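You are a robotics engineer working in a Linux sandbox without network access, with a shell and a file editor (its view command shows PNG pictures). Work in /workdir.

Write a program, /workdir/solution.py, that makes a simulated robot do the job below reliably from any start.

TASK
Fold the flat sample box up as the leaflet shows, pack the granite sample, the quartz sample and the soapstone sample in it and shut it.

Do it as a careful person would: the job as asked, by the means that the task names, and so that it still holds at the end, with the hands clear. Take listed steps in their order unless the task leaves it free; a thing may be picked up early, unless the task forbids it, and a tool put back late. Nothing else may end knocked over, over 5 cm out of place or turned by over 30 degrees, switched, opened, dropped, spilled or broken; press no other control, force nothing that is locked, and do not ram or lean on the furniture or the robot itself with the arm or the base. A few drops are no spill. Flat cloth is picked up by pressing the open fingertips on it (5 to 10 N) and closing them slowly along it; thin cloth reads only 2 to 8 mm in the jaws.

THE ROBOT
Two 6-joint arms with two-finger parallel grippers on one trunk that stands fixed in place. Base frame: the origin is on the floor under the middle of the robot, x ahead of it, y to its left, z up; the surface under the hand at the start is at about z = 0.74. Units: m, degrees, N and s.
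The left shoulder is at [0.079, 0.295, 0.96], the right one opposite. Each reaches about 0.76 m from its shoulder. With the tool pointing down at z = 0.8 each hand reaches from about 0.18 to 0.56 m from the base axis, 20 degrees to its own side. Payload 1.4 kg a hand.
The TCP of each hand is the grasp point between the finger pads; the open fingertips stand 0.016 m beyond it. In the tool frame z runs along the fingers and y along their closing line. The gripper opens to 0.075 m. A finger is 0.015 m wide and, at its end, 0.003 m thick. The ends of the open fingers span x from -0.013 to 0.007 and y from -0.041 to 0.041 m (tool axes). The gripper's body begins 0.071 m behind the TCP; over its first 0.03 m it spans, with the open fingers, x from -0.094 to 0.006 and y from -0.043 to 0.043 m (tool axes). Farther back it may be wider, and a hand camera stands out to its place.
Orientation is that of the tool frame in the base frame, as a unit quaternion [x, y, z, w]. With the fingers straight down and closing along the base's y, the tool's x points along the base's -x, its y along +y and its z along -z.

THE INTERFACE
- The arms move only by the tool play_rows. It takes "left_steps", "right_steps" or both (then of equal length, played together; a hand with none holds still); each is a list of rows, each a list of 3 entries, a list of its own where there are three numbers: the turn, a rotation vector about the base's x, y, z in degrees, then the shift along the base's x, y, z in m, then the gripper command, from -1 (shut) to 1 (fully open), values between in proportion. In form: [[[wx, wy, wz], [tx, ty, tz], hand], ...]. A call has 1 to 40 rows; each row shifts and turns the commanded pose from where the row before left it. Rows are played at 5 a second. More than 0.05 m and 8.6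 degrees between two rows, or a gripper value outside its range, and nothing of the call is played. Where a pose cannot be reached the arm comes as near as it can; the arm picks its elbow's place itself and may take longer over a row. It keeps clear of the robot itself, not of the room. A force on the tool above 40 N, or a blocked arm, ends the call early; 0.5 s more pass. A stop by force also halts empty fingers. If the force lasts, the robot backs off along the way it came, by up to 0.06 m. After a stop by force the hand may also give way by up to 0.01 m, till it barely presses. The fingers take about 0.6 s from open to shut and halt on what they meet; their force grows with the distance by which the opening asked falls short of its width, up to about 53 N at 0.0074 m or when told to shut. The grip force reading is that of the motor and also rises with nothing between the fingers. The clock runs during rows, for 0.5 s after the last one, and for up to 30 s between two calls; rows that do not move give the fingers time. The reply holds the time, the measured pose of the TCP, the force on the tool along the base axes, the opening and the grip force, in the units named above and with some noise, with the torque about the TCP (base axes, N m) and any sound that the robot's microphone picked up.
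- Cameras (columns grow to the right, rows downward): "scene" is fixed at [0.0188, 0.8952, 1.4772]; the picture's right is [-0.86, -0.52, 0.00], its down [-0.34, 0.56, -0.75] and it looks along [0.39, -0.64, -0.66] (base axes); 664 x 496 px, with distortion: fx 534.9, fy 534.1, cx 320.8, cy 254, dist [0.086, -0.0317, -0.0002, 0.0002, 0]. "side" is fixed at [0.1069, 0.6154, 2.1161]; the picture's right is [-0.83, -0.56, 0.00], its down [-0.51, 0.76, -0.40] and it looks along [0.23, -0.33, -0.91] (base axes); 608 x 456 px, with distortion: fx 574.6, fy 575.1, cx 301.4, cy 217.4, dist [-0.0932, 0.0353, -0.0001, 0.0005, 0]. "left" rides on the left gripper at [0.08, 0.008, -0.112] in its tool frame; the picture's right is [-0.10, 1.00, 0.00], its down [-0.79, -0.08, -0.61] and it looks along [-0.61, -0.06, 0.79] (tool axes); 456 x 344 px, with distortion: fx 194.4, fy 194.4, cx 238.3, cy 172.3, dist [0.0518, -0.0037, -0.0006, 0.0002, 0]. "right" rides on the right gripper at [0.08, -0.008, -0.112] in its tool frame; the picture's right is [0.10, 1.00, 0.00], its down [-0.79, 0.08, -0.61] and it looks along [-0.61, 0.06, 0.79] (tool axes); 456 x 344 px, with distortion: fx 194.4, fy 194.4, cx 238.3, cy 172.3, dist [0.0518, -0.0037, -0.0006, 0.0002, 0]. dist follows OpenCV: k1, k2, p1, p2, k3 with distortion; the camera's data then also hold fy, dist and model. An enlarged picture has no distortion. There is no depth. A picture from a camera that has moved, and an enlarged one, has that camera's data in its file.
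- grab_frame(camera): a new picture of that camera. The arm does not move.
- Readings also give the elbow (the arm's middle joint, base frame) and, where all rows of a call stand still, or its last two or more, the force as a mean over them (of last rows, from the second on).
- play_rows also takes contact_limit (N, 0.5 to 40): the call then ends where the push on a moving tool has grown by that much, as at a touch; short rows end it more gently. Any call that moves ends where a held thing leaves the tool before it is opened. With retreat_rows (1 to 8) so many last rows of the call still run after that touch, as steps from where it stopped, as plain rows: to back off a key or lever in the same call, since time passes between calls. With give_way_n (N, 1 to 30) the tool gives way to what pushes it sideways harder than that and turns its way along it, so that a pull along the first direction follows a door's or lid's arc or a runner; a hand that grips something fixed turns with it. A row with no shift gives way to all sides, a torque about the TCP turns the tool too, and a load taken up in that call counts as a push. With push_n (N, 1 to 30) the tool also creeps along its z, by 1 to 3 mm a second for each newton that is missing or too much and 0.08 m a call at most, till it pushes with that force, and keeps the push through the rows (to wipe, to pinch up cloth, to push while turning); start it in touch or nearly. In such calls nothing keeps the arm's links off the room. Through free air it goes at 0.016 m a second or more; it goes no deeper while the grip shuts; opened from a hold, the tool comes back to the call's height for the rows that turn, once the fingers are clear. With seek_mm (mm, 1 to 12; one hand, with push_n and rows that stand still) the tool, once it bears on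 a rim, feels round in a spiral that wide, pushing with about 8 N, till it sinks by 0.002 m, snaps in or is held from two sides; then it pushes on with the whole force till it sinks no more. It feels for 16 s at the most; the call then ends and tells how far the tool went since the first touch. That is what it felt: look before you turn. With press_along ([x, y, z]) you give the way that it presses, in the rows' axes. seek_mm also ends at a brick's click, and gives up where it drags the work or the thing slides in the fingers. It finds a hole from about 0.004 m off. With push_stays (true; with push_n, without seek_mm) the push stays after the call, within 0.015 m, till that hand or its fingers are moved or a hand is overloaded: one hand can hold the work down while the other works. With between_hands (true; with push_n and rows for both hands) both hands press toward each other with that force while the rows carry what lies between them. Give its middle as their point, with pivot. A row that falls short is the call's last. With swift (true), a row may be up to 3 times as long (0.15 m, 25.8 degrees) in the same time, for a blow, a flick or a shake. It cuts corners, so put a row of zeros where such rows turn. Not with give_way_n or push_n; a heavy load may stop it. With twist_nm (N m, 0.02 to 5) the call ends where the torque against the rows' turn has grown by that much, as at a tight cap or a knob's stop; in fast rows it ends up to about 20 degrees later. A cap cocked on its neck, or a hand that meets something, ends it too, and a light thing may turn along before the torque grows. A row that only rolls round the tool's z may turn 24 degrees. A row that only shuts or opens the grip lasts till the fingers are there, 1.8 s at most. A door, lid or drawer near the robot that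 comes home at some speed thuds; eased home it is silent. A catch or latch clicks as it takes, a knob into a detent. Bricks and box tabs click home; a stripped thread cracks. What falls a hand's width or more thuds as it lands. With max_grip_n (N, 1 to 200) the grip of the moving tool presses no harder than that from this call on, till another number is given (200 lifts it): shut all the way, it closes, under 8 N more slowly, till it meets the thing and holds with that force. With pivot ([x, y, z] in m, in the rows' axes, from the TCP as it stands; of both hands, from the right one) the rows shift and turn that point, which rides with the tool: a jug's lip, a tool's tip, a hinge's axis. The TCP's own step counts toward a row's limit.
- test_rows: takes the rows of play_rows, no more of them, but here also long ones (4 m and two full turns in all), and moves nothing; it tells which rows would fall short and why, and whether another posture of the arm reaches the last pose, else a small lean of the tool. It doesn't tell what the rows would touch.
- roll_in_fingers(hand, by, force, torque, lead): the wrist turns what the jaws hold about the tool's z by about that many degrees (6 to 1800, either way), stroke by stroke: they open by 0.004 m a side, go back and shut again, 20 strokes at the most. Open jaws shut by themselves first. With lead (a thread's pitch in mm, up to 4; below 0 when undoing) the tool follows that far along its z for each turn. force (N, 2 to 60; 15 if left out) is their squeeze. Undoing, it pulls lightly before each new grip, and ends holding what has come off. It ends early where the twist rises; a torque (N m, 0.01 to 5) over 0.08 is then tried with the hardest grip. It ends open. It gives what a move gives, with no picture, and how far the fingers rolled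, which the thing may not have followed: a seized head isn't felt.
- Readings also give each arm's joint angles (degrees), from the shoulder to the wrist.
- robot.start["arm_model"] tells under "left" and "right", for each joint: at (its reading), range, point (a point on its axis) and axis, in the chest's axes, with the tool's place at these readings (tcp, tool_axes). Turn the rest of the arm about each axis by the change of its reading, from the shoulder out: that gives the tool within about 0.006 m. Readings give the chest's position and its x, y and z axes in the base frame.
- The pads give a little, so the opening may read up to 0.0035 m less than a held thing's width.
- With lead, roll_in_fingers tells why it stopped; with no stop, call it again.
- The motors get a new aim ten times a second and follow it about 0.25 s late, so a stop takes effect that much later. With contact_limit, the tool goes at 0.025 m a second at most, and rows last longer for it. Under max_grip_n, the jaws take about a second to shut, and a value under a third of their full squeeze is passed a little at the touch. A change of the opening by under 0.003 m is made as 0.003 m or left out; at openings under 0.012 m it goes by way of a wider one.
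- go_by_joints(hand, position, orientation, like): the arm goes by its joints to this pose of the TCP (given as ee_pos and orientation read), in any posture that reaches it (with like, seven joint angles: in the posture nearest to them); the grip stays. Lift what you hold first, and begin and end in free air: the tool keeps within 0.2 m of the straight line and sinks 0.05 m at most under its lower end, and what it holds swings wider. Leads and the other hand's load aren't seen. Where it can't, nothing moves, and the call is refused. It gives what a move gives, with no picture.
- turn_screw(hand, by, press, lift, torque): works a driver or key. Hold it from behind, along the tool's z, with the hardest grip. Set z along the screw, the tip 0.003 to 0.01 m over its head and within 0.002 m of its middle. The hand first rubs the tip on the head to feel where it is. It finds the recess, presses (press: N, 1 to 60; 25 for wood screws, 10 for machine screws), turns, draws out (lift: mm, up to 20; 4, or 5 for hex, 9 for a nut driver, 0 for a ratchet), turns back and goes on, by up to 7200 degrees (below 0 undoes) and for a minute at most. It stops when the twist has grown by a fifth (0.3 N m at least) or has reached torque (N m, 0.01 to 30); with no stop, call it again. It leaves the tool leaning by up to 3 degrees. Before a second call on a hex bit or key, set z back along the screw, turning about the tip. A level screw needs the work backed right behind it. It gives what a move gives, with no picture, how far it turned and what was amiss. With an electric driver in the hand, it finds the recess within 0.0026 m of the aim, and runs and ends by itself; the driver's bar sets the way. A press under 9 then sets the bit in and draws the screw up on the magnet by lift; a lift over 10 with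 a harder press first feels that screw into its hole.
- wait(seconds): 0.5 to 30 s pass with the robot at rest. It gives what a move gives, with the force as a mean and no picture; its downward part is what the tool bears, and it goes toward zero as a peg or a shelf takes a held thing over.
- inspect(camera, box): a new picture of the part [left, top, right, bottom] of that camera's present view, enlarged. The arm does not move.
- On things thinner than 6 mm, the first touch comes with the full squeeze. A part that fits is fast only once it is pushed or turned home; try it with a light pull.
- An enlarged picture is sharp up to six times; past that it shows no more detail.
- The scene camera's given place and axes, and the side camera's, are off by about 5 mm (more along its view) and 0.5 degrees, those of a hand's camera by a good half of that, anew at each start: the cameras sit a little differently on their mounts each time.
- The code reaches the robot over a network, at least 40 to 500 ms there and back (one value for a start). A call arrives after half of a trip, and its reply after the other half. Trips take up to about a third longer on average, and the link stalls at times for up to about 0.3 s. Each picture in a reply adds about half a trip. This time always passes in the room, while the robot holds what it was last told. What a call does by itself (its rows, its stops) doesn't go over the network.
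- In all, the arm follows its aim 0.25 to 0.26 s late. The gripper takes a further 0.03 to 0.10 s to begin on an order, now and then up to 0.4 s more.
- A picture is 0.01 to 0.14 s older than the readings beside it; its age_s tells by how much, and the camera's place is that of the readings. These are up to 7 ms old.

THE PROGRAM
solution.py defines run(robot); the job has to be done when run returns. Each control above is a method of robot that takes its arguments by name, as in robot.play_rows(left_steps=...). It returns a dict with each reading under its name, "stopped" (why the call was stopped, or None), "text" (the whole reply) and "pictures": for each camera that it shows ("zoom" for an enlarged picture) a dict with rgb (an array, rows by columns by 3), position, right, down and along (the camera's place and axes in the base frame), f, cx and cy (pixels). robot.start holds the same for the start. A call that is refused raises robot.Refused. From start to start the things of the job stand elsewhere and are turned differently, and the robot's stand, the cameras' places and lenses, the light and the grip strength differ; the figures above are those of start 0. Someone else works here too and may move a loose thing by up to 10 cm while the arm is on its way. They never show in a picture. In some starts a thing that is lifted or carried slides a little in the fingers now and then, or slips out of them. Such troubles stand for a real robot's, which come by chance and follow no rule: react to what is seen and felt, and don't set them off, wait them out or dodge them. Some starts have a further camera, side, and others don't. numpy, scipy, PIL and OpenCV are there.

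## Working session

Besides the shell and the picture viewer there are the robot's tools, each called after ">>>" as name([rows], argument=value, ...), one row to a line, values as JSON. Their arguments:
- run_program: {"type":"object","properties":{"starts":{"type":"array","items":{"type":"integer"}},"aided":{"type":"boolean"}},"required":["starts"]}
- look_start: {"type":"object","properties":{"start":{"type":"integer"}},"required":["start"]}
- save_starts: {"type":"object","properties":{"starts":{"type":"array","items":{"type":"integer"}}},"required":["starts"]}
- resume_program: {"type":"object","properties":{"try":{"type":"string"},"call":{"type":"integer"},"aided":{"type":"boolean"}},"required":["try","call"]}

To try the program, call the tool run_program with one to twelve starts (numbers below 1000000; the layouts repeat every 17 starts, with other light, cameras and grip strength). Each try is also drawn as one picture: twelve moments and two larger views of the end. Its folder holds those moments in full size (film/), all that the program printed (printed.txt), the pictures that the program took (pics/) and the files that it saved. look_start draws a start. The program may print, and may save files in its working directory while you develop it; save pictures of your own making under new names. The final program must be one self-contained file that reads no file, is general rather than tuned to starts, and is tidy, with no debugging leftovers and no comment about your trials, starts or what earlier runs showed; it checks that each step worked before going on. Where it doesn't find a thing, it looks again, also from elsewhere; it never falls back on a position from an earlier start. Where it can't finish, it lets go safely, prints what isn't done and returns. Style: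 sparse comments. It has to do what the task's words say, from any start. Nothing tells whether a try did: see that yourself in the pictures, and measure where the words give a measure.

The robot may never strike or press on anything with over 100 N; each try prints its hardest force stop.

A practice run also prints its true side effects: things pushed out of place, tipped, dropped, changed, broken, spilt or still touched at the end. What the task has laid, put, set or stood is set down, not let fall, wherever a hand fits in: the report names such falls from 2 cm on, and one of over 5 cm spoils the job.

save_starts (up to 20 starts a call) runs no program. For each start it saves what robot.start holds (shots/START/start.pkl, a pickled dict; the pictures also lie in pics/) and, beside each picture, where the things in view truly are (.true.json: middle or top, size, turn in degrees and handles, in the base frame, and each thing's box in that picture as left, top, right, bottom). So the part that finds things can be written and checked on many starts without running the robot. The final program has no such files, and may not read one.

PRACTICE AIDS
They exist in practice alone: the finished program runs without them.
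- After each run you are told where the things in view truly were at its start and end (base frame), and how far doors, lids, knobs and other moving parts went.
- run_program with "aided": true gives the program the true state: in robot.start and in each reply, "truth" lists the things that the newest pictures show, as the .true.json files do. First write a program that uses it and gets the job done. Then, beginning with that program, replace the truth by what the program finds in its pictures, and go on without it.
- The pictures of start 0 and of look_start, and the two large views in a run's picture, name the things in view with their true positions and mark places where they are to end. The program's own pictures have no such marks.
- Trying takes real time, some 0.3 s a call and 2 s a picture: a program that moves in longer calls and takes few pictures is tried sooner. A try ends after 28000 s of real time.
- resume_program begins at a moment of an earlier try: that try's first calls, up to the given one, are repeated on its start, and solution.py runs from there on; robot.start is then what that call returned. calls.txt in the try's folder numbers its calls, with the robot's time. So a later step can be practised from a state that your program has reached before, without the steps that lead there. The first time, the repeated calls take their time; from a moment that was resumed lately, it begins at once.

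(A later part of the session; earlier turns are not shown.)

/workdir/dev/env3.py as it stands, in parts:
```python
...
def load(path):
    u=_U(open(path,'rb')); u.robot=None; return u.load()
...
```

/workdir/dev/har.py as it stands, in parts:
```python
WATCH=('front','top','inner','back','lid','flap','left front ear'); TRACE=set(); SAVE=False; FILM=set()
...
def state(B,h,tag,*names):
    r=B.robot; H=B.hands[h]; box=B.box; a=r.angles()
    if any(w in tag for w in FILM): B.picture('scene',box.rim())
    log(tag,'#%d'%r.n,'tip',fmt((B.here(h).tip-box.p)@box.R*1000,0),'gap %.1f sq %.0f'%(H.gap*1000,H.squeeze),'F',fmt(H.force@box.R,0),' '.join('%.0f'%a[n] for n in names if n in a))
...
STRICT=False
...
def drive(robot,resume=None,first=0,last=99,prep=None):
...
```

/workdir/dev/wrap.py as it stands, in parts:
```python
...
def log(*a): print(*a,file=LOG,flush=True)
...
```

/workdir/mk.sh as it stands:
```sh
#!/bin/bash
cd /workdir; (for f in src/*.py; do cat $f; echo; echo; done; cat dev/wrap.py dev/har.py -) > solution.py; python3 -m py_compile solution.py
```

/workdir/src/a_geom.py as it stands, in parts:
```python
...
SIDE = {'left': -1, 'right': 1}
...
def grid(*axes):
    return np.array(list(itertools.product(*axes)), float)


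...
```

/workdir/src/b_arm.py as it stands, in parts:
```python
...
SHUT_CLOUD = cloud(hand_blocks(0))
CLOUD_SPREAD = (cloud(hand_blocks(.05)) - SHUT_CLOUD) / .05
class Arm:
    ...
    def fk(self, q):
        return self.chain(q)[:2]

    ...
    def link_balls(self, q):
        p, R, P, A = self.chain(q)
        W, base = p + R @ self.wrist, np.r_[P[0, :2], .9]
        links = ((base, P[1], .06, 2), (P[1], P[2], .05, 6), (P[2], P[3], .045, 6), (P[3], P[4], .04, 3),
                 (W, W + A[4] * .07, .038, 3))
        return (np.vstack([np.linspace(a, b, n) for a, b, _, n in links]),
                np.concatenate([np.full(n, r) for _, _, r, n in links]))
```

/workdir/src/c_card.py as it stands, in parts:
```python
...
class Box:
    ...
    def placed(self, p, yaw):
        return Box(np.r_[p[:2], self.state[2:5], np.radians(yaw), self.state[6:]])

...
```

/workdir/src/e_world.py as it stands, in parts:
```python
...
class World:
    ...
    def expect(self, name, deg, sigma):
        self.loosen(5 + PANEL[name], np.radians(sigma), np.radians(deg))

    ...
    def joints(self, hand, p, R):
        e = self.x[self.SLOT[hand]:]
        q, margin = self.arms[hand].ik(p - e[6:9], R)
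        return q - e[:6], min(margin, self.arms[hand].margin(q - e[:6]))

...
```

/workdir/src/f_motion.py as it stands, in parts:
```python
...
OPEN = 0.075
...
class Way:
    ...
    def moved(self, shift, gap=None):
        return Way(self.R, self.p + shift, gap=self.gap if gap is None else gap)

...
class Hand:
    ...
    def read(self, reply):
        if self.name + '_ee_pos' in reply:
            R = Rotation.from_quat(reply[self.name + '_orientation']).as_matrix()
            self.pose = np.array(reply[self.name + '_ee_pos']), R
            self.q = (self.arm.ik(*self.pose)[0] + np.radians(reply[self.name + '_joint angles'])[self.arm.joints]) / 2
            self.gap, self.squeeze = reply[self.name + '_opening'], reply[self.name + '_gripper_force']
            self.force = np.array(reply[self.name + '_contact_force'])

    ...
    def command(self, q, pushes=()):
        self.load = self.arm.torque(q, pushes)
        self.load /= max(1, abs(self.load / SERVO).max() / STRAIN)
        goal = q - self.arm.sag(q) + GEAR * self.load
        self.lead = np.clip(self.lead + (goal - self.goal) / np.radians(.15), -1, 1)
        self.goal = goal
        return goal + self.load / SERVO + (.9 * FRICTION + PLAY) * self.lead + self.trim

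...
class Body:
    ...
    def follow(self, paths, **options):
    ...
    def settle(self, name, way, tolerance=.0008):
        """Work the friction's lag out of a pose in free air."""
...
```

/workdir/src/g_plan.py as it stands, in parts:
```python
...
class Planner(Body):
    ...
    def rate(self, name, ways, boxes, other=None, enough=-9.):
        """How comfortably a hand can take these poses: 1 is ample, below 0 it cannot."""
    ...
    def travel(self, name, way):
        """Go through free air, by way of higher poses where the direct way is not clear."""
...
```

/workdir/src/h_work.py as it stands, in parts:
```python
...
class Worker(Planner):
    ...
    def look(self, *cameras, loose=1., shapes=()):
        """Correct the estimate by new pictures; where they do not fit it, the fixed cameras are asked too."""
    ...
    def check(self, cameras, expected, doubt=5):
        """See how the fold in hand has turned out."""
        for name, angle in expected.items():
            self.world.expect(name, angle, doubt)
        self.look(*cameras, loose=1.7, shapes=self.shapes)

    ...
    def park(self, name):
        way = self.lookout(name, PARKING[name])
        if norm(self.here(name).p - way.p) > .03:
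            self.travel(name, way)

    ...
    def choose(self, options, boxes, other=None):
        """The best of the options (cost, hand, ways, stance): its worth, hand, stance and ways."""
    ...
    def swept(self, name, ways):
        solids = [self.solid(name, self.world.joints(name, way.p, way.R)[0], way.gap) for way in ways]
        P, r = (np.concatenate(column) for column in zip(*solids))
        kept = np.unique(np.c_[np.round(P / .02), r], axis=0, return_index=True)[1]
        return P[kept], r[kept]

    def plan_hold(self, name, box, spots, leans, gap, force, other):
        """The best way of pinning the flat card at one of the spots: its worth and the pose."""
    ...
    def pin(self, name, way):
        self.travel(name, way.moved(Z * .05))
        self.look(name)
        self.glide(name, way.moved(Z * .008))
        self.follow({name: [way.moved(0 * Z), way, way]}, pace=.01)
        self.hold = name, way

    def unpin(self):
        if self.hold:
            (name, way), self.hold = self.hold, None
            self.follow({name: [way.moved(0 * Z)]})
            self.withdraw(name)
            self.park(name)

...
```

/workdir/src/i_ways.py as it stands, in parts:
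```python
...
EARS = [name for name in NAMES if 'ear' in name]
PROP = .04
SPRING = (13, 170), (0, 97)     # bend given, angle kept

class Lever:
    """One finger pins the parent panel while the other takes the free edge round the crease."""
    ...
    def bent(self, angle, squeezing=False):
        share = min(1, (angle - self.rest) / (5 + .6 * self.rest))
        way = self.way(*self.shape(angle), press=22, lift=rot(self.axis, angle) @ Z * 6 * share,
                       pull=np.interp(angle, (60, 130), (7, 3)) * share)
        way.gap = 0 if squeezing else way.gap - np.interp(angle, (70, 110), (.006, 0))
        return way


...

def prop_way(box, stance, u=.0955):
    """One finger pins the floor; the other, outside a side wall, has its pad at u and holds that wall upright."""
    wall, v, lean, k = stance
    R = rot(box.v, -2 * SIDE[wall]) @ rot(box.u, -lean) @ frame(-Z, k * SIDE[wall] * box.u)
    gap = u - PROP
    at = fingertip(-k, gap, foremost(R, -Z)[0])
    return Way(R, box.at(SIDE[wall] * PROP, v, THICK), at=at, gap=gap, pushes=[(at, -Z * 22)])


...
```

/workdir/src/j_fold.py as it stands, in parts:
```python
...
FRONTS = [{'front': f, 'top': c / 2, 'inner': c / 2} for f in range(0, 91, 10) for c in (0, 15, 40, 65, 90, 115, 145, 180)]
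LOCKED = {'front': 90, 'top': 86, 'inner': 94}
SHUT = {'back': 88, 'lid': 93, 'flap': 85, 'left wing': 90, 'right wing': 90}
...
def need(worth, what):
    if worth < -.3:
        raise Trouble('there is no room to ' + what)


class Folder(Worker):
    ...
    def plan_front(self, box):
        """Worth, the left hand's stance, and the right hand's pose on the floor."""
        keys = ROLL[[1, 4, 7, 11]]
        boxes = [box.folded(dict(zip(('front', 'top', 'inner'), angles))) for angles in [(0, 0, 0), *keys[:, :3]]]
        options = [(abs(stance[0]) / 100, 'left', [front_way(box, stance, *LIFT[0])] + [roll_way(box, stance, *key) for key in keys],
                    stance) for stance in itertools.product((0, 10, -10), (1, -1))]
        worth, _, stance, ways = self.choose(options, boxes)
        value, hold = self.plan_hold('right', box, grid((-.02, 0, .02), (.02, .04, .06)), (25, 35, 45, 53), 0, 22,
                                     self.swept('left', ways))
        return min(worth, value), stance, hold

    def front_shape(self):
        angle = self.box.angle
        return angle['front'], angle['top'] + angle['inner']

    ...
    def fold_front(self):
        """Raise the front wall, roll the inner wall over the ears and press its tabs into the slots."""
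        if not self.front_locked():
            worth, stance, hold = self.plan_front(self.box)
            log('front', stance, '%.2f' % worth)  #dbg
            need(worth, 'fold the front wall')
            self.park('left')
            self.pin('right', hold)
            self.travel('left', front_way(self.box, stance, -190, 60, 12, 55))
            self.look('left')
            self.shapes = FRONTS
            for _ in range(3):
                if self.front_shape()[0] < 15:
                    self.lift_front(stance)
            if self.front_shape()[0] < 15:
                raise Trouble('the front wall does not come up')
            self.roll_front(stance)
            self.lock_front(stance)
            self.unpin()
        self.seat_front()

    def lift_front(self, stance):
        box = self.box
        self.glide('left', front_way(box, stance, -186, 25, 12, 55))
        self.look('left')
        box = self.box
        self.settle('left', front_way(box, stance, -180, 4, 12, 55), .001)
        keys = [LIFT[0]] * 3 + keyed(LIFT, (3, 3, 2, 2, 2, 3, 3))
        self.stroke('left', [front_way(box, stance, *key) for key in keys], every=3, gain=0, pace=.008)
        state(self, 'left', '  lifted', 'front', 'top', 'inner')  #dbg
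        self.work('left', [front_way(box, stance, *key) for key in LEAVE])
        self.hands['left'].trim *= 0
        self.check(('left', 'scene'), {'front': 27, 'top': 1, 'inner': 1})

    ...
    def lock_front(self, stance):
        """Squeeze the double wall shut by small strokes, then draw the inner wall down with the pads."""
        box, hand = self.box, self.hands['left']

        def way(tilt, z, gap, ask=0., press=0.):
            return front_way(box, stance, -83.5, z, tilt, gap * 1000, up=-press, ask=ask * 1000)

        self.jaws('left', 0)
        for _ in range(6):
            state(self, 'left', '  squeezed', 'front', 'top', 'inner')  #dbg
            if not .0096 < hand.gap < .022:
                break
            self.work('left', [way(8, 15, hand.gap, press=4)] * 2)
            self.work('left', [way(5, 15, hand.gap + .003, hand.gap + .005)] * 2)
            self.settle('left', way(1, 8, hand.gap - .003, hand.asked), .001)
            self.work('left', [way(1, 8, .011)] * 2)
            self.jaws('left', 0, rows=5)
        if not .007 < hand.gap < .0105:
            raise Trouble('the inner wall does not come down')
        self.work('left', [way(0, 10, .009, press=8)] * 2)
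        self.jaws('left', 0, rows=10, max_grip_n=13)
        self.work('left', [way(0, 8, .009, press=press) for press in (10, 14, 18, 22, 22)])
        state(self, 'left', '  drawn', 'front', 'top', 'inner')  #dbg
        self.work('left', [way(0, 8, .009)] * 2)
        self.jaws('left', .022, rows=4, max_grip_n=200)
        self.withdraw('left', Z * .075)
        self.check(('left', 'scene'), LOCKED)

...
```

```bash
cd /workdir; python3 - <<'E'
s=open('src/j_fold.py').read()
a=s.index("        value, hold = self.plan_hold('right', box, grid((-.02, 0, .02), (.02, .04, .06))"); b=s.index("    def front_shape")
s=s[:a]+'''        options = [(abs(prop[2] - 35) / 100, 'right', [prop_way(box, prop)], prop)
                   for prop in itertools.product(SIDE, (.04, .05, .06), (25, 32, 38, 43), (1, -1))]
        value, _, prop, _ = self.choose(options, [box], self.swept('left', ways))
        return min(worth, value), stance, prop

'''+s[b:]
s=s.replace('''            worth, stance, hold = self.plan_front(self.box)
            log('front', stance, '%.2f' % worth)  #dbg
            need(worth, 'fold the front wall')
            self.park('left')
            self.pin('right', hold)
''','''            worth, stance, prop = self.plan_front(self.box)
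            log('front', stance, prop, '%.2f' % worth)  #dbg
            need(worth, 'fold the front wall')
            self.park('left')
            self.prop_wall(prop)
''')
s=s.replace('''    def lift_front(self, stance):''','''    def prop_wall(self, stance):
        """Pin the floor and hold a side wall upright, as a stop for the front wall."""
        wide = PROP + OPEN
        self.travel('right', prop_way(self.box, stance, wide).moved(Z * .055))
        self.look('right')
        box = self.box
        way = prop_way(box, stance, wide)
        self.settle('right', way.moved(Z * .008), .0015)
        self.follow({'right': [way.moved(0 * Z), way, way]}, pace=.01)
        self.follow({'right': [prop_way(box, stance, u) for u in (.108, .102, .098, PROPPED, PROPPED)]}, pace=.01)
        self.hold = 'right', prop_way(box, stance)
        state(self, 'right', '  propped', 'left', 'right')  #dbg

    def lift_front(self, stance):''')
s=s.replace('''            self.lock_front(stance)
            self.unpin()''','''            self.lock_front(stance)
            self.follow({'right': [prop_way(self.box, prop, u) for u in (.102, .108, PROP + OPEN)]}, pace=.01)
            self.hold = 'right', prop_way(self.box, prop, PROP + OPEN)
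            self.unpin()''')
open('src/j_fold.py','w').write(s)
s=open('src/i_ways.py').read()
s=s.replace("PROP = .04\n","PROP, PROPPED = .04, .0955\n").replace("def prop_way(box, stance, u=.0955)","def prop_way(box, stance, u=PROPPED)")
open('src/i_ways.py','w').write(s)
E
./mk.sh <<'E'
SAVE=True; STRICT=True; TRACE={'roll_front'}; WATCH=('front','top','inner','left','right','left front ear','right front ear')
def run(robot): drive(robot,('063',207),3,3)
E
```

```text
(no output)
```

>>> resume_program(try="063_start0", call=207, aided=true)

```text
start 0: the program ran to its end; ended at 530 s after 93 calls; force stops 0; side effects: none; picture: runs/073_start0/film.png
truly, at the start (base frame, m): flat sample box middle [0.327, 0.181, 0.741], turned -100.0 degrees; granite sample middle [0.325, -0.084, 0.764], turned -21.0 degrees; flat sample box inside top [0.329, 0.181, 0.743], turned -100.0 degrees; quartz sample middle [0.396, -0.114, 0.764], turned -26.0 degrees; soapstone sample middle [0.468, -0.145, 0.764], turned -22.0 degrees; stone sample board middle [0.396, -0.114, 0.747], turned -23.0 degrees; flat sample box left side middle [0.348, 0.298, 0.741], turned to 0.0 degrees (shut 90.0, open 0.0); flat sample box back wall middle [0.429, 0.163, 0.741], turned to -0.0 degrees (shut 90.0, open 0.0); flat sample box front wall middle [0.225, 0.2, 0.741], turned to -0.0 degrees (shut 90.0, open 0.0); flat sample box left back ear middle [0.449, 0.28, 0.741], turned to 0.0 degrees (shut 90.0, open 0.0); flat sample box left front ear middle [0.244, 0.316, 0.741], turned to -0.0 degrees (shut 90.0, open 0.0); flat sample box wall top middle [0.201, 0.204, 0.741], turned to -0.0 degrees (shut 90.0, open 0.0); flat sample box right side middle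 [0.306, 0.065, 0.741], turned to 0.0 degrees (shut 90.0, open 0.0); flat sample box inner wall middle [0.177, 0.208, 0.741], turned to -0.0 degrees (shut 90.0, open 0.0); flat sample box right back ear middle [0.407, 0.047, 0.741], turned to 0.0 degrees (shut 90.0, open 0.0); flat sample box right front ear middle [0.203, 0.084, 0.741], turned to -0.0 degrees (shut 90.0, open 0.0)
truly, at the end (base frame, m): flat sample box middle [0.368, 0.34, 0.742], turned 178.0 degrees; granite sample middle [0.325, -0.084, 0.764], turned -21.0 degrees; flat sample box inside top [0.368, 0.338, 0.743], turned 178.0 degrees; quartz sample middle [0.396, -0.114, 0.764], turned -26.0 degrees; soapstone sample middle [0.468, -0.145, 0.764], turned -22.0 degrees; flat sample box wall top middle [0.372, 0.418, 0.784], turned to 93.9 degrees (shut 90.0, open 0.0); flat sample box inner wall middle [0.372, 0.414, 0.763], turned to 85.1 degrees (shut 90.0, open 0.0); flat sample box front wall middle [0.372, 0.421, 0.763], turned to 89.3 degrees (shut 90.0, open 0.0); flat sample box right front ear middle [0.303, 0.421, 0.763], turned to 89.6 degrees (shut 90.0, open 0.0); flat sample box left front ear middle [0.441, 0.415, 0.763], turned to 89.5 degrees (shut 90.0, open 0.0); flat sample box right side middle [0.272, 0.344, 0.763], turned to 90.4 degrees (shut 90.0, open 0.0); flat sample box left side middle [0.465, 0.336, 0.763], turned to 89.7 degrees (shut 90.0, open 0.0); flat sample box right back ear middle [0.293, 0.263, 0.763], turned to 85.9 degrees (shut 90.0, open 0.0); flat sample box left back ear middle [0.437, 0.257, 0.763], turned to 86.0 degrees (shut 90.0, open 0.0); flat sample box back wall middle [0.364, 0.236, 0.742], turned to -0.0 degrees (shut 90.0, open 0.0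); leaflet middle [0.659, 0.515, 0.873], turned -88.0 degrees
truly, parts that move: flat sample box left side turns from 90 (shut) to 0 (open) degrees: 0 at the start, 0 to 90.1 on the way, 89.7 at the end; flat sample box back wall turns from 90 (shut) to 0 (open) degrees: -0 at the start, -0.1 to -0 on the way, -0 at the end; flat sample box front wall turns from 90 (shut) to 0 (open) degrees: -0 at the start, -0 to 91.5 on the way, 89.3 at the end; flat sample box left back ear turns from 90 (shut) to 0 (open) degrees: 0 at the start, 0 to 86 on the way, 86 at the end; flat sample box left front ear turns from 90 (shut) to 0 (open) degrees: -0 at the start, -0 to 99.4 on the way, 89.5 at the end; flat sample box wall top turns from 90 (shut) to 0 (open) degrees: -0 at the start, -0 to 96.7 on the way, 93.9 at the end; flat sample box right side turns from 90 (shut) to 0 (open) degrees: 0 at the start, 0 to 91.9 on the way, 90.4 at the end; flat sample box inner wall turns from 90 (shut) to 0 (open) degrees: -0 at the start, -0 to 107.2 on the way, 85.1 at the end
DONE
```

```bash
cd /workdir; ./lg "" 170
```

```text
#### 073_start0
front (10, -1) ('right', 0.05, 43, 1) 0.87
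   relax #208 right [0.1 1.2 -1.1 -0.7 -0.5 -0.4]
  propped #215 tip [71 38 21] gap 55.1 sq 0 F [3 4 24] 82 92
  look #217 le 0.62 [-1 -4 -1]   OFF right=-9
  look #219 le 0.63 [0 -3 -1]   OFF right=-9
  lifted #230 tip [0 -106 80] gap 54.9 sq 1 F [-2 -5 0] 46 11 9
  look #233 lesc 0.56 [-2 1 -1] 21/19 0/1 1/1 sc 79 81 [20 0 0] OFF right=-9
    ~ 0 miss [0.1 1.5 -1.3] gap 0.0 sq 41 x [0.0 0.0 0.0] front=26 top=1 left=82 lfe=88 right=92 rfe=94 box [-2 1]
    ~ 2 miss [0.3 0.1 -2.5] gap 0.0 sq 40 x [-0.0 0.2 -0.3] front=34 top=3 inner=2 left=82 lfe=88 right=92 rfe=94 box [-3 1]
    ~ 4 miss [0.5 0.7 -2.0] gap 0.0 sq 41 x [-0.1 0.3 -0.8] front=40 top=5 inner=4 left=82 lfe=88 right=92 rfe=94 box [-3 1]
    ~ 6 miss [0.2 0.9 -1.2] gap 0.0 sq 41 x [-0.1 0.5 -1.2] front=45 top=7 inner=6 left=82 lfe=88 right=92 rfe=94 box [-3 1]
    ~ 8 miss [-0.0 0.2 -1.7] gap 0.0 sq 41 x [-0.1 0.6 -1.4] front=53 top=7 inner=6 left=82 lfe=88 right=92 rfe=94 box [-3 1]
    ~ 10 miss [-0.3 -2.9 -2.7] gap 0.0 sq 41 x [-0.2 0.7 -1.8] front=63 top=8 inner=6 left=82 lfe=88 right=92 rfe=94 box [-3 1]
    ~ 12 miss [-0.6 -3.9 1.7] gap 0.0 sq 41 x [-0.2 0.5 -2.4] front=72 top=7 inner=6 left=82 lfe=88 right=92 rfe=94 box [-3 1]
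    ~ 14 miss [-0.7 -4.0 2.0] gap 0.0 sq 41 x [-0.1 0.2 -1.9] front=82 top=7 inner=6 left=82 lfe=88 right=92 rfe=94 box [-3 1]
    ~ 16 miss [-1.2 -5.4 2.1] gap 0.0 sq 41 x [0.0 -0.2 -1.3] front=90 top=7 inner=6 left=82 lfe=90 right=92 rfe=94 box [-3 1]
    ~ 18 miss [-1.7 -1.2 1.8] gap 1.8 sq 0 x [0.2 -0.7 -0.8] front=91 top=10 inner=8 left=82 lfe=92 right=92 rfe=94 box [-3 1]
    ~ 20 miss [-1.3 -0.1 0.6] gap 9.1 sq 0 x [0.2 -0.7 -0.3] front=91 top=14 inner=11 left=82 lfe=96 right=92 rfe=103 box [-3 1]
    ~ 22 miss [-0.4 -1.0 -1.1] gap 17.7 sq 0 x [0.1 -0.7 -0.2] front=92 top=20 inner=13 left=82 lfe=98 right=92 rfe=109 box [-3 1]
    ~ 24 miss [-0.4 -1.6 -0.5] gap 26.5 sq 0 x [0.0 -0.8 -0.6] front=92 top=31 inner=13 left=82 lfe=98 right=92 rfe=110 box [-3 1]
    ~ 26 miss [-0.7 -2.9 0.2] gap 33.8 sq 0 x [0.0 -0.9 -0.7] front=92 top=42 inner=13 left=82 lfe=98 right=92 rfe=111 box [-3 1]
    ~ 28 miss [-1.2 -3.3 1.1] gap 41.1 sq 1 x [0.0 -1.2 -0.7] front=91 top=54 inner=12 left=82 lfe=99 right=92 rfe=108 box [-3 1]
    ~ 30 miss [-1.3 -1.6 -0.5] gap 44.2 sq 1 x [0.1 -1.5 -0.4] front=91 top=60 inner=12 left=83 lfe=99 right=92 rfe=100 box [-3 1]
    ~ 32 miss [-1.2 -1.3 1.7] gap 44.5 sq 1 x [-0.0 -1.6 -0.6] front=89 top=76 inner=12 left=86 lfe=97 right=92 rfe=94 box [-3 1]
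    ~ 34 miss [-1.4 3.9 2.9] gap 47.6 sq 1 x [0.0 -1.7 -0.1] front=88 top=90 inner=11 left=90 lfe=94 right=92 rfe=94 box [-3 1]
    ~ 36 miss [-1.4 5.5 0.0] gap 44.7 sq 1 x [-0.0 -1.3 0.8] front=85 top=94 inner=14 left=90 lfe=90 right=92 rfe=94 box [-3 1]
    ~ 38 miss [-1.6 4.9 -3.5] gap 42.1 sq 2 x [-0.2 -0.8 0.7] front=85 top=94 inner=17 left=90 lfe=89 right=92 rfe=94 box [-3 1]
    ~ 40 miss [-2.1 2.6 -3.0] gap 36.7 sq 1 x [-0.7 -0.3 -0.6] front=86 top=91 inner=31 left=90 lfe=89 right=92 rfe=93 box [-3 1]
    ~ 42 miss [-1.8 1.4 -2.9] gap 33.8 sq 0 x [-1.1 -0.1 -1.8] front=87 top=93 inner=37 left=89 lfe=89 right=92 rfe=92 box [-3 1]
    ~ 44 miss [-0.7 -0.8 0.0] gap 28.9 sq 1 x [-1.3 0.0 -2.7] front=88 top=92 inner=48 left=89 lfe=90 right=92 rfe=92 box [-3 1]
    ~ 46 miss [-0.2 -0.6 -1.3] gap 23.9 sq 1 x [-1.3 -0.0 -2.7] front=88 top=92 inner=57 left=89 lfe=90 right=92 rfe=91 box [-3 1]
   #267 play_rows STOP stopped in row 2 (left hand): the held thing left the tool {}
    ~ 48 miss [-0.5 -1.5 -1.8] gap 20.0 sq 3 x [-1.2 -0.1 -2.7] front=88 top=97 inner=61 left=90 lfe=90 right=91 rfe=90 box [-3 -0]
    ~ 50 miss [0.1 -3.2 -3.1] gap 19.0 sq 30 x [-1.1 -0.2 -2.8] front=88 top=95 inner=63 left=90 lfe=90 right=91 rfe=90 box [-3 -0]
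    ~ 52 miss [-0.5 -4.5 -3.7] gap 17.2 sq 50 x [-0.9 -0.4 -2.8] front=88 top=88 inner=74 left=90 lfe=90 right=91 rfe=90 box [-3 -0]
    ~ 54 miss [-0.4 -5.6 -3.7] gap 16.6 sq 47 x [-0.8 -0.6 -2.8] front=88 top=86 inner=77 left=90 lfe=90 right=91 rfe=90 box [-3 -0]
  squeezed #271 tip [1 -72 17] gap 16.4 sq 46 F [5 3 7] 88 86 78
  squeezed #279 tip [3 -76 8] gap 8.6 sq 51 F [5 5 6] 90 73 107
   #282 play_rows   {'heard': 'click, click'}
   #282 SOUND heard: click, click
  drawn #282 tip [-2 -81 5] gap 9.1 sq 14 F [1 1 26] 90 81 100
  look #287 lesc 0.43 [-3 -3 -0] 91/89 85/81 94/98 sc 122 108 [90 72 72] OFF right=-8
   #288 play_rows STOP stopped in row 3 (right hand): the arm was blocked (hand on something outside) {}
   relax #291 right [2.2 -1.1 -1.5 0.5 2.1 2.0]
  look #293 le 0.50 [-2 -2 -1]   OFF inner=-5 right=-8 rbe=6
  seated #296 tip [0 -75 44] gap 40.0 sq 0 F [-2 -1 34] 91 94 85
  look #300 lesc 0.50 [-3 -3 -1] 91/89 85/94 93/85 sc 132 135 [90 90 90] OFF top=-9 inner=8 right=-8 rbe=6
== checkpoint 3 fold the front wall (195s) call 300 t 529.5 | front=89 top=94 inner=85 left=90 lfe=90 lbe=86 right=90 rfe=90 rbe=86
end front=89 top=94 inner=85 left=90 lfe=90 lbe=86 right=90 rfe=90 rbe=86
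```

```bash
cd /workdir; python3 - <<'E'
s=open('src/j_fold.py').read()
s=s.replace('''        self.hold = 'right', prop_way(box, stance)
''','''        self.hold = 'right', prop_way(box, stance)
        self.world.expect(stance[0], 91, 2)
''')
s=s.replace('''            self.follow({'right': [prop_way(self.box, prop, u) for u in (.102, .108, PROP + OPEN)]}, pace=.01)
            self.hold = 'right', prop_way(self.box, prop, PROP + OPEN)
            self.unpin()''','''            self.hold = 'right', prop_way(self.box, prop, PROP + OPEN, 4)
            self.follow({'right': [prop_way(self.box, prop, PROPPED, 8), self.hold[1]]})
            self.unpin()''')
s=s.replace("LOCKED = {'front': 90, 'top': 86, 'inner': 94}","LOCKED = {'front': 90, 'top': 88, 'inner': 92, 'left': 90, 'right': 90, 'left front ear': 90, 'right front ear': 90}")
s=s.replace("self.check(('left', 'scene'), LOCKED)","self.check(('left', 'scene'), LOCKED, 3)")
open('src/j_fold.py','w').write(s)
s=open('src/i_ways.py').read()
s=s.replace("def prop_way(box, stance, u=PROPPED)","def prop_way(box, stance, u=PROPPED, press=20)").replace("gap=gap, pushes=[(at, -Z * 22)])","gap=gap, pushes=[(at, -Z * press)])")
open('src/i_ways.py','w').write(s)
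E
./mk.sh <<'E'
SAVE=True; STRICT=True; TRACE={'shut_lid'}; WATCH=('back','lid','flap','left wing','right wing')
def prep(B):
    for n,a in LOCKED.items(): B.world.expect(n,a,3)
def run(robot): drive(robot,('073',300),4,7,prep)
E
```

```text
(no output)
```

>>> resume_program(try="073_start0", call=300, aided=true)

```text
start 0: the program ran to its end; ended at 840 s after 170 calls; force stops 0; side effects: sample box lid is still touched; picture: runs/074_start0/film.png
truly, at the start (base frame, m): flat sample box middle [0.327, 0.181, 0.741], turned -100.0 degrees; granite sample middle [0.325, -0.084, 0.764], turned -21.0 degrees; flat sample box inside top [0.329, 0.181, 0.743], turned -100.0 degrees; quartz sample middle [0.396, -0.114, 0.764], turned -26.0 degrees; soapstone sample middle [0.468, -0.145, 0.764], turned -22.0 degrees; stone sample board middle [0.396, -0.114, 0.747], turned -23.0 degrees; flat sample box left side middle [0.348, 0.298, 0.741], turned to 0.0 degrees (shut 90.0, open 0.0); flat sample box back wall middle [0.429, 0.163, 0.741], turned to -0.0 degrees (shut 90.0, open 0.0); flat sample box front wall middle [0.225, 0.2, 0.741], turned to -0.0 degrees (shut 90.0, open 0.0); flat sample box left back ear middle [0.449, 0.28, 0.741], turned to 0.0 degrees (shut 90.0, open 0.0); flat sample box left front ear middle [0.244, 0.316, 0.741], turned to -0.0 degrees (shut 90.0, open 0.0); flat sample box wall top middle [0.201, 0.204, 0.741], turned to -0.0 degrees (shut 90.0, open 0.0); flat sample box right side middle [0.306, 0.065, 0.741], turned to 0.0 degrees (shut 90.0, open 0.0); flat sample box inner wall middle [0.177, 0.208, 0.741], turned to -0.0 degrees (shut 90.0, open 0.0); flat sample box right back ear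 middle [0.407, 0.047, 0.741], turned to 0.0 degrees (shut 90.0, open 0.0); flat sample box right front ear middle [0.203, 0.084, 0.741], turned to -0.0 degrees (shut 90.0, open 0.0)
truly, at the end (base frame, m): flat sample box middle [0.365, 0.34, 0.741], turned 175.0 degrees; granite sample middle [0.307, 0.342, 0.753], turned -5.0 degrees; flat sample box inside top [0.364, 0.338, 0.743], turned 175.0 degrees; quartz sample middle [0.415, 0.326, 0.753], turned -5.0 degrees; soapstone sample middle [0.36, 0.333, 0.753], turned -5.0 degrees; flat sample box right lid wing middle [0.24, 0.145, 0.745], turned to 11.0 degrees (shut 90.0, open 0.0); flat sample box lid middle [0.348, 0.139, 0.741], turned to -0.0 degrees (shut 90.0, open 0.0); flat sample box right back ear middle [0.286, 0.266, 0.763], turned to 85.9 degrees (shut 90.0, open 0.0); flat sample box lid flap middle [0.341, 0.046, 0.742], turned to 0.1 degrees (shut 90.0, open 0.0); flat sample box back wall middle [0.356, 0.237, 0.741], turned to 0.0 degrees (shut 90.0, open 0.0); flat sample box left lid wing middle [0.439, 0.129, 0.758], turned to 92.7 degrees (shut 90.0, open 0.0); flat sample box right side middle [0.268, 0.347, 0.763], turned to 89.6 degrees (shut 90.0, open 0.0); flat sample box left back ear middle [0.43, 0.254, 0.763], turned to 86.0 degrees (shut 90.0, open 0.0); flat sample box right front ear middle [0.302, 0.423, 0.763], turned to 89.5 degrees (shut 90.0, open 0.0); flat sample box left side middle [0.461, 0.332, 0.763], turned to 89.7 degrees (shut 90.0, open 0.0); flat sample box inner wall middle [0.371, 0.414, 0.763], turned to 85.2 degrees (shut 90.0, open 0.0)
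truly, parts that move: flat sample box left side turns from 90 (shut) to 0 (open) degrees: 0 at the start, 0 to 90.1 on the way, 89.7 at the end; flat sample box back wall turns from 90 (shut) to 0 (open) degrees: -0 at the start, -0.1 to -0 on the way, 0 at the end; flat sample box front wall turns from 90 (shut) to 0 (open) degrees: -0 at the start, -0 to 91.5 on the way, 89.3 at the end; flat sample box left back ear turns from 90 (shut) to 0 (open) degrees: 0 at the start, 0 to 86 on the way, 86 at the end; flat sample box left front ear turns from 90 (shut) to 0 (open) degrees: -0 at the start, -0 to 99.4 on the way, 89.5 at the end; flat sample box wall top turns from 90 (shut) to 0 (open) degrees: -0 at the start, -0 to 96.7 on the way, 93.9 at the end; flat sample box right side turns from 90 (shut) to 0 (open) degrees: 0 at the start, 0 to 91.9 on the way, 89.6 at the end; flat sample box inner wall turns from 90 (shut) to 0 (open) degrees: -0 at the start, -0 to 107.2 on the way, 85.2 at the end
STRICT
```

```bash
cd /workdir; ./lg "" 170
```

```text
#### 074_start0
berth granite 0.88 (-1, 0)
   relax #301 left [0.3 1.1 -1.1 0.8 -0.3 -0.6]
  stone granite 0.80 err [1 6] 1 true [21 423 24] 0
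  support 9.6 #307 tip [25 429 17] gap 66.6 sq 0 F [2 -4 5] 
  down #313 tip [56 8 6] gap 41.6 sq 53 F [1 1 4] 
  stone granite 0.80 err [3 0] -1 true [55 -0 13] 0
  look #319 lesc 0.52 [-3 -2 0]   OFF top=-6 inner=7 rbe=6
relay quartz 0.24 0.94 (1, 0)
   relax #320 left [-0.7 -0.3 -0.8 0.4 -0.4 0.2]
   relax #321 right [-0.5 -0.8 -0.3 -0.8 -0.6 -2.0]
  stone quartz 0.78 err [2 -3] -0 true [-54 449 24] 0
  support 6.3 #327 tip [-52 443 13] gap 66.0 sq 0 F [2 2 6] 
  down #333 tip [3 237 12] gap 41.6 sq 53 F [1 3 6] 
  stone quartz 0.79 err [-1 -4] 0 true [-2 243 13] 0
berth quartz 0.90 (-1, 0)
   relax #338 right [-0.0 -1.5 -0.8 0.3 -0.3 1.6]
  stone quartz 0.80 err [2 -3] -0 true [-2 243 13] 0
  support 0.0 #345 tip [2 243 5] gap 65.8 sq 0 F [-2 1 1] 
  down #351 tip [-53 9 5] gap 41.6 sq 53 F [-1 1 5] 
  stone quartz 0.80 err [2 1] 0 true [-54 8 13] 0
  look #357 lesc 0.51 [-3 -1 0]   OFF top=-7 inner=7 rbe=6
relay soapstone -1.63 0.93 (1, 0)
   relax #359 right [-0.4 -0.6 -0.5 -0.6 -0.6 -1.0]
  stone soapstone 0.78 err [2 -1] -0 true [-127 477 24] 0
  support 4.1 #365 tip [-125 474 11] gap 66.3 sq 0 F [3 2 4] 
  down #371 tip [5 237 7] gap 41.6 sq 53 F [-1 -4 6] 
  stone soapstone 0.79 err [-1 -3] 0 true [2 241 13] 0
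berth soapstone 0.91 (-1, 0)
   relax #376 right [0.1 -1.6 -0.4 0.2 -0.2 1.3]
  stone soapstone 0.80 err [2 -2] -0 true [2 241 13] 0
  support 0.0 #383 tip [5 241 5] gap 65.8 sq 0 F [-0 -1 2] 
  down #389 tip [3 7 4] gap 41.6 sq 53 F [1 1 4] 
  stone soapstone 0.80 err [3 2] -1 true [1 6 13] 0
  look #395 lesc 0.52 [-3 -1 0]   OFF top=-7 inner=7 rbe=6
== checkpoint 4 pack the samples (156s) call 395 t 704.5 | front=89 top=94 inner=85 left=90 lfe=90 lbe=86 right=90 rfe=90 rbe=86
crease left wing left (0, 0, 1) 1.00
   relax #396 left [0.2 1.2 -1.6 1.0 0.5 0.3]
  look #397 le 0.93 [-3 -1 1]   OFF top=-7 inner=7 rbe=6
  look #399 le 0.91 [-2 -2 0]   OFF top=-7 inner=7 rbe=6
  slack 1.9 sq 13
  bend left wing 0->36 #407 tip [-91 211 15] gap 66.3 sq 10 F [-8 1 19] 37
  look #410 lesc 0.55 [-4 -2 -1] 16/15 sc 39 40 [20] OFF top=-8 inner=7 rbe=6
  look #412 le 0.89 [-2 -2 -1]   OFF top=-8 inner=7 rbe=6
    93 93 inset 35.5 true 84
  bend left wing 16->93 #418 tip [-82 215 20] gap 45.5 sq 0 F [-10 2 17] 84
  look #421 lesc 0.56 [-4 -2 -0] 43/42 sc 48 48 [32] OFF top=-9 inner=7 rbe=5
  look #423 le 0.54 [-2 -2 -0]   OFF top=-9 inner=7 rbe=5
    146 141 inset 30.9 true 140
    167 166 inset 30.5 true 164
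    167 166 inset 30.5 true 164
  bend left wing 43->166 #432 tip [-66 217 10] gap 9.6 sq 0 F [-7 2 21] 164
  look #435 lesc 0.53 [-4 -2 -1] 91/93 sc 33 35 [84] OFF top=-9 inner=8 rbe=5
crease right wing left (0, 0, -1) 1.00
  look #438 le 0.66 [-4 -3 -0]   OFF top=-9 inner=8 rbe=5
  look #440 le 0.55 [-3 -3 -1]   OFF top=-9 inner=8 rbe=5
   #443 play_rows   {'left hand out of reach, approached as far as the arm can': "row 4 (row 4: the arm would meet the robot's body; short by 0.007 m and 2.0 degrees)"}
  slack -7.5 sq 11
  bend right wing 0->36 #448 tip [95 203 14] gap 58.5 sq 8 F [9 -1 20] 34
  look #451 lesc 0.52 [-4 -2 -0] 9/12 sc 44 44 [8] OFF top=-10 inner=8 rbe=5
  look #453 le 0.61 [-3 -3 -0]   OFF top=-10 inner=8 rbe=5
   #457 play_rows   {'left hand out of reach, approached as far as the arm can': "row 3 (row 3: the arm would meet the robot's body; short by 0.006 m and 1.0 degrees)"}
  slack -17.7 sq 9
  bend right wing 9->9 #458 tip [100 203 4] gap 51.0 sq 9 F [2 0 13] 14
   #459 play_rows   {'left hand out of reach, approached as far as the arm can': "row 3 (row 3: the arm would meet the robot's body; short by 0.004 m and 0.0 degrees)"}
  look #461 lesc 0.55 [-3 -3 -0] 6/14 sc 36 37 [12] OFF top=-10 inner=8 rbe=5 rw=-7
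  look #463 le 0.59 [-4 -3 -0]   OFF top=-10 inner=8 rbe=5 rw=-7
   #468 play_rows   {'left hand out of reach, approached as far as the arm can': "row 3 (row 3: the arm would meet the robot's body; short by 0.008 m and 2.0 degrees)"}
  slack -15.3 sq 10
  bend right wing 6->6 #469 tip [97 205 4] gap 53.6 sq 10 F [1 1 11] 11
   #470 play_rows STOP stopped in row 3 (left hand): the arm was blocked (hand on something outside) {}
TROUBLE the left hand met too much resistance
   at #470 front=89 top=94 inner=85 left=90 lfe=90 lbe=86 lw=93 right=90 rfe=90 rbe=86 rw=11
end front=89 top=94 inner=85 left=90 lfe=90 lbe=86 lw=93 right=90 rfe=90 rbe=86 rw=11
```

```bash
cd /workdir; cat dev/env3.py dev/env2.py; cat > /tmp/t.py <<'E'
exec(open('/workdir/dev/off.py').read())
B=load('/workdir/runs/074_start0/ck_395.pkl')[0]
box=B.box.placed(np.array([.362,.337]),175.5); H=B.hands['left']
def cmd(way):
    q=B.world.joints('left',way.p,way.R)[0]; H.lead*=0; c=H.command(q,way.pushes); 
    p,R=H.arm.fk(c); P=(SHUT_CLOUD+CLOUD_SPREAD*.075)@R.T+p; C,r=H.arm.link_balls(c)
    i=P[:,0].argmin(); return fmt(np.degrees(q),0),fmt(np.degrees(c-q),0),'tcp',fmt(p*1000,0),'minx',fmt(P[i]*1000,0),fmt(SHUT_CLOUD[i]*1000,0),'links',fmt((C[8:,0]-r[8:]).min()*1000,0)
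def fmt(v,n=1): return '['+' '.join('%.*f'%(n,x) for x in np.ravel(v))+']'
for name,k in (('right wing',-1),('right wing',1),('flap',1),('flap',-1)):
  L=Lever(box,name,(0,0,k),0); print(name,k,B.rate('left',[L.bent(0),L.bent(72)],[box]))
  for w in (L.way(L.tilt,OPEN),L.way(L.tilt,OPEN,press=12,seat=4),L.way(L.tilt,OPEN,press=20,seat=7),L.bent(30),L.bent(100)): print(*cmd(w))
E
OMP_NUM_THREADS=1 python3 /tmp/t.py; grep -h "robot's body" runs/*/log.txt | wc -l; grep -l "robot's body" runs/*/log.txt
```

```text
exec(open('/workdir/dev/env2.py').read())
exec(open('/workdir/dev/wrap.py').read())
log=print
def load(path):
    u=_U(open(path,'rb')); u.robot=None; return u.load()
def surveys(): return {int(f.split('start')[-1].split('/')[0]):f for f in sorted(glob.glob('/workdir/runs/*/survey.pkl'))}
import os,glob,pickle,json; os.chdir('/tmp')
exec(''.join(open(f).read() for f in sorted(glob.glob('/workdir/src/*.py'))))
np.set_printoptions(precision=4,suppress=True,linewidth=200)
def fmt(v,n=1): return '['+' '.join('%.*f'%(n,x) for x in np.ravel(v))+']'
def start(i): return pickle.load(open('/workdir/shots/%d/start.pkl'%i,'rb'))
def truth(i):
    T={}
    for c in('scene','side','left','right'):
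        f='/workdir/shots/%d/pics/000_%s.true.json'%(i,c)
        if os.path.exists(f):
            for t in json.load(open(f))['things']: T[t['name']]=t
    return T
def overlay(view,box,scale=2):
    im=cv2.resize(view.rgb,None,fx=scale,fy=scale,interpolation=cv2.INTER_CUBIC); E=Edges(view,box)
    m=cv2.resize(view.blind,None,fx=scale,fy=scale,interpolation=cv2.INTER_NEAREST)>0; im[m,2]=np.minimum(im[m,2].astype(int)+60,255)
    for uv,h,fr in zip(E.uv,E.half,E.free):
        a,b=[tuple((((uv+s*h*.6+.5)*scale-.5)*16).astype(int).tolist()) for s in(-1,1)]; cv2.line(im,a,b,(255,0,0) if fr else (0,255,0),1,cv2.LINE_AA,4)
    return im
def sheet(ims,n=3,w=530,name='/tmp/a.png'):
    h=w*3//4; ims=[cv2.resize(i,(w,h),interpolation=cv2.INTER_AREA) for i in ims]; ims+=[ims[0]*0]*(-len(ims)%n)
    cv2.imwrite(name,np.vstack([np.hstack(ims[i:i+n]) for i in range(0,len(ims),n)])[...,::-1])
right wing -1 1.0
[51 22 137 17 93 -41] [0 0 0 -1 1 0] tcp [242 132 755] minx [171 41 824] [-95 -24 -72] links [90]
[51 22 137 17 93 -41] [0 3 2 -1 -6 0] tcp [214 142 737] minx [152 50 800] [-95 -24 -58] links [99]
[51 22 137 17 93 -41] [0 5 3 -1 -9 1] tcp [195 149 727] minx [139 57 795] [-95 -24 -58] links [105]
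[44 30 124 35 83 -49] [-1 4 -0 -11 -1 -3] tcp [282 111 736] minx [219 29 810] [-95 -24 -58] links [137]
[36 49 98 63 74 -61] [-1 3 -1 -17 2 -4] tcp [328 109 715] minx [279 29 801] [-95 -24 -58] links [201]
right wing 1 -0.2584077555454247
[34 14 150 12 92 122] [-0 -1 0 -1 0 0] tcp [255 136 763] minx [186 132 828] [7 24 -72] links [79]
[34 14 150 12 92 122] [0 3 3 6 3 -0] tcp [202 176 738] minx [145 163 799] [7 24 -58] links [96]
[34 14 150 12 92 122] [0 6 4 10 4 -1] tcp [172 201 732] minx [121 183 797] [7 24 -58] links [104]
[28 23 135 32 86 115] [-1 4 -0 -6 6 3] tcp [282 152 740] minx [225 240 812] [-95 24 -58] links [139]
[22 44 108 60 81 107] [-1 3 -1 -17 7 4] tcp [337 139 714] minx [294 133 710] [7 3 16] links [213]
flap 1 -2.8310528882219193
[48 33 118 28 93 -134] [0 -2 0 -1 1 -0] tcp [338 47 766] minx [235 -10 831] [-95 24 -72] links [120]
[48 33 118 28 93 -134] [0 4 3 2 -6 -0] tcp [291 77 720] minx [202 14 787] [-95 24 -58] links [136]
[48 33 118 28 93 -134] [0 7 4 3 -9 -0] tcp [261 94 701] minx [182 27 775] [-95 24 -58] links [143]
[41 26 130 15 81 -141] [-2 5 5 12 1 3] tcp [259 147 721] minx [178 199 804] [-95 -24 -58] links [135]
[26 24 143 -3 59 -152] [-2 5 5 15 11 4] tcp [252 172 711] minx [165 235 779] [-95 -24 -58] links [148]
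flap -1 1.0
[39 44 98 37 93 37] [0 -0 -1 0 0 0] tcp [338 47 756] minx [227 21 889] [102 -26 -140] links [171]
[39 44 98 37 93 37] [0 4 2 -5 0 0] tcp [326 60 717] minx [220 30 853] [102 -26 -140] links [183]
[39 44 98 37 93 37] [0 7 3 -8 1 0] tcp [317 68 694] minx [214 35 831] [102 -26 -140] links [190]
[33 37 109 25 80 31] [-2 5 4 1 7 -3] tcp [312 119 721] minx [213 101 818] [102 -26 -92] links [185]
[21 36 120 11 57 22] [-2 4 3 1 15 -5] tcp [313 147 714] minx [213 155 812] [102 -26 -92] links [194]
21
runs/030_start5/log.txt
runs/036_start5/log.txt
runs/066_start0/log.txt
runs/074_start0/log.txt
```

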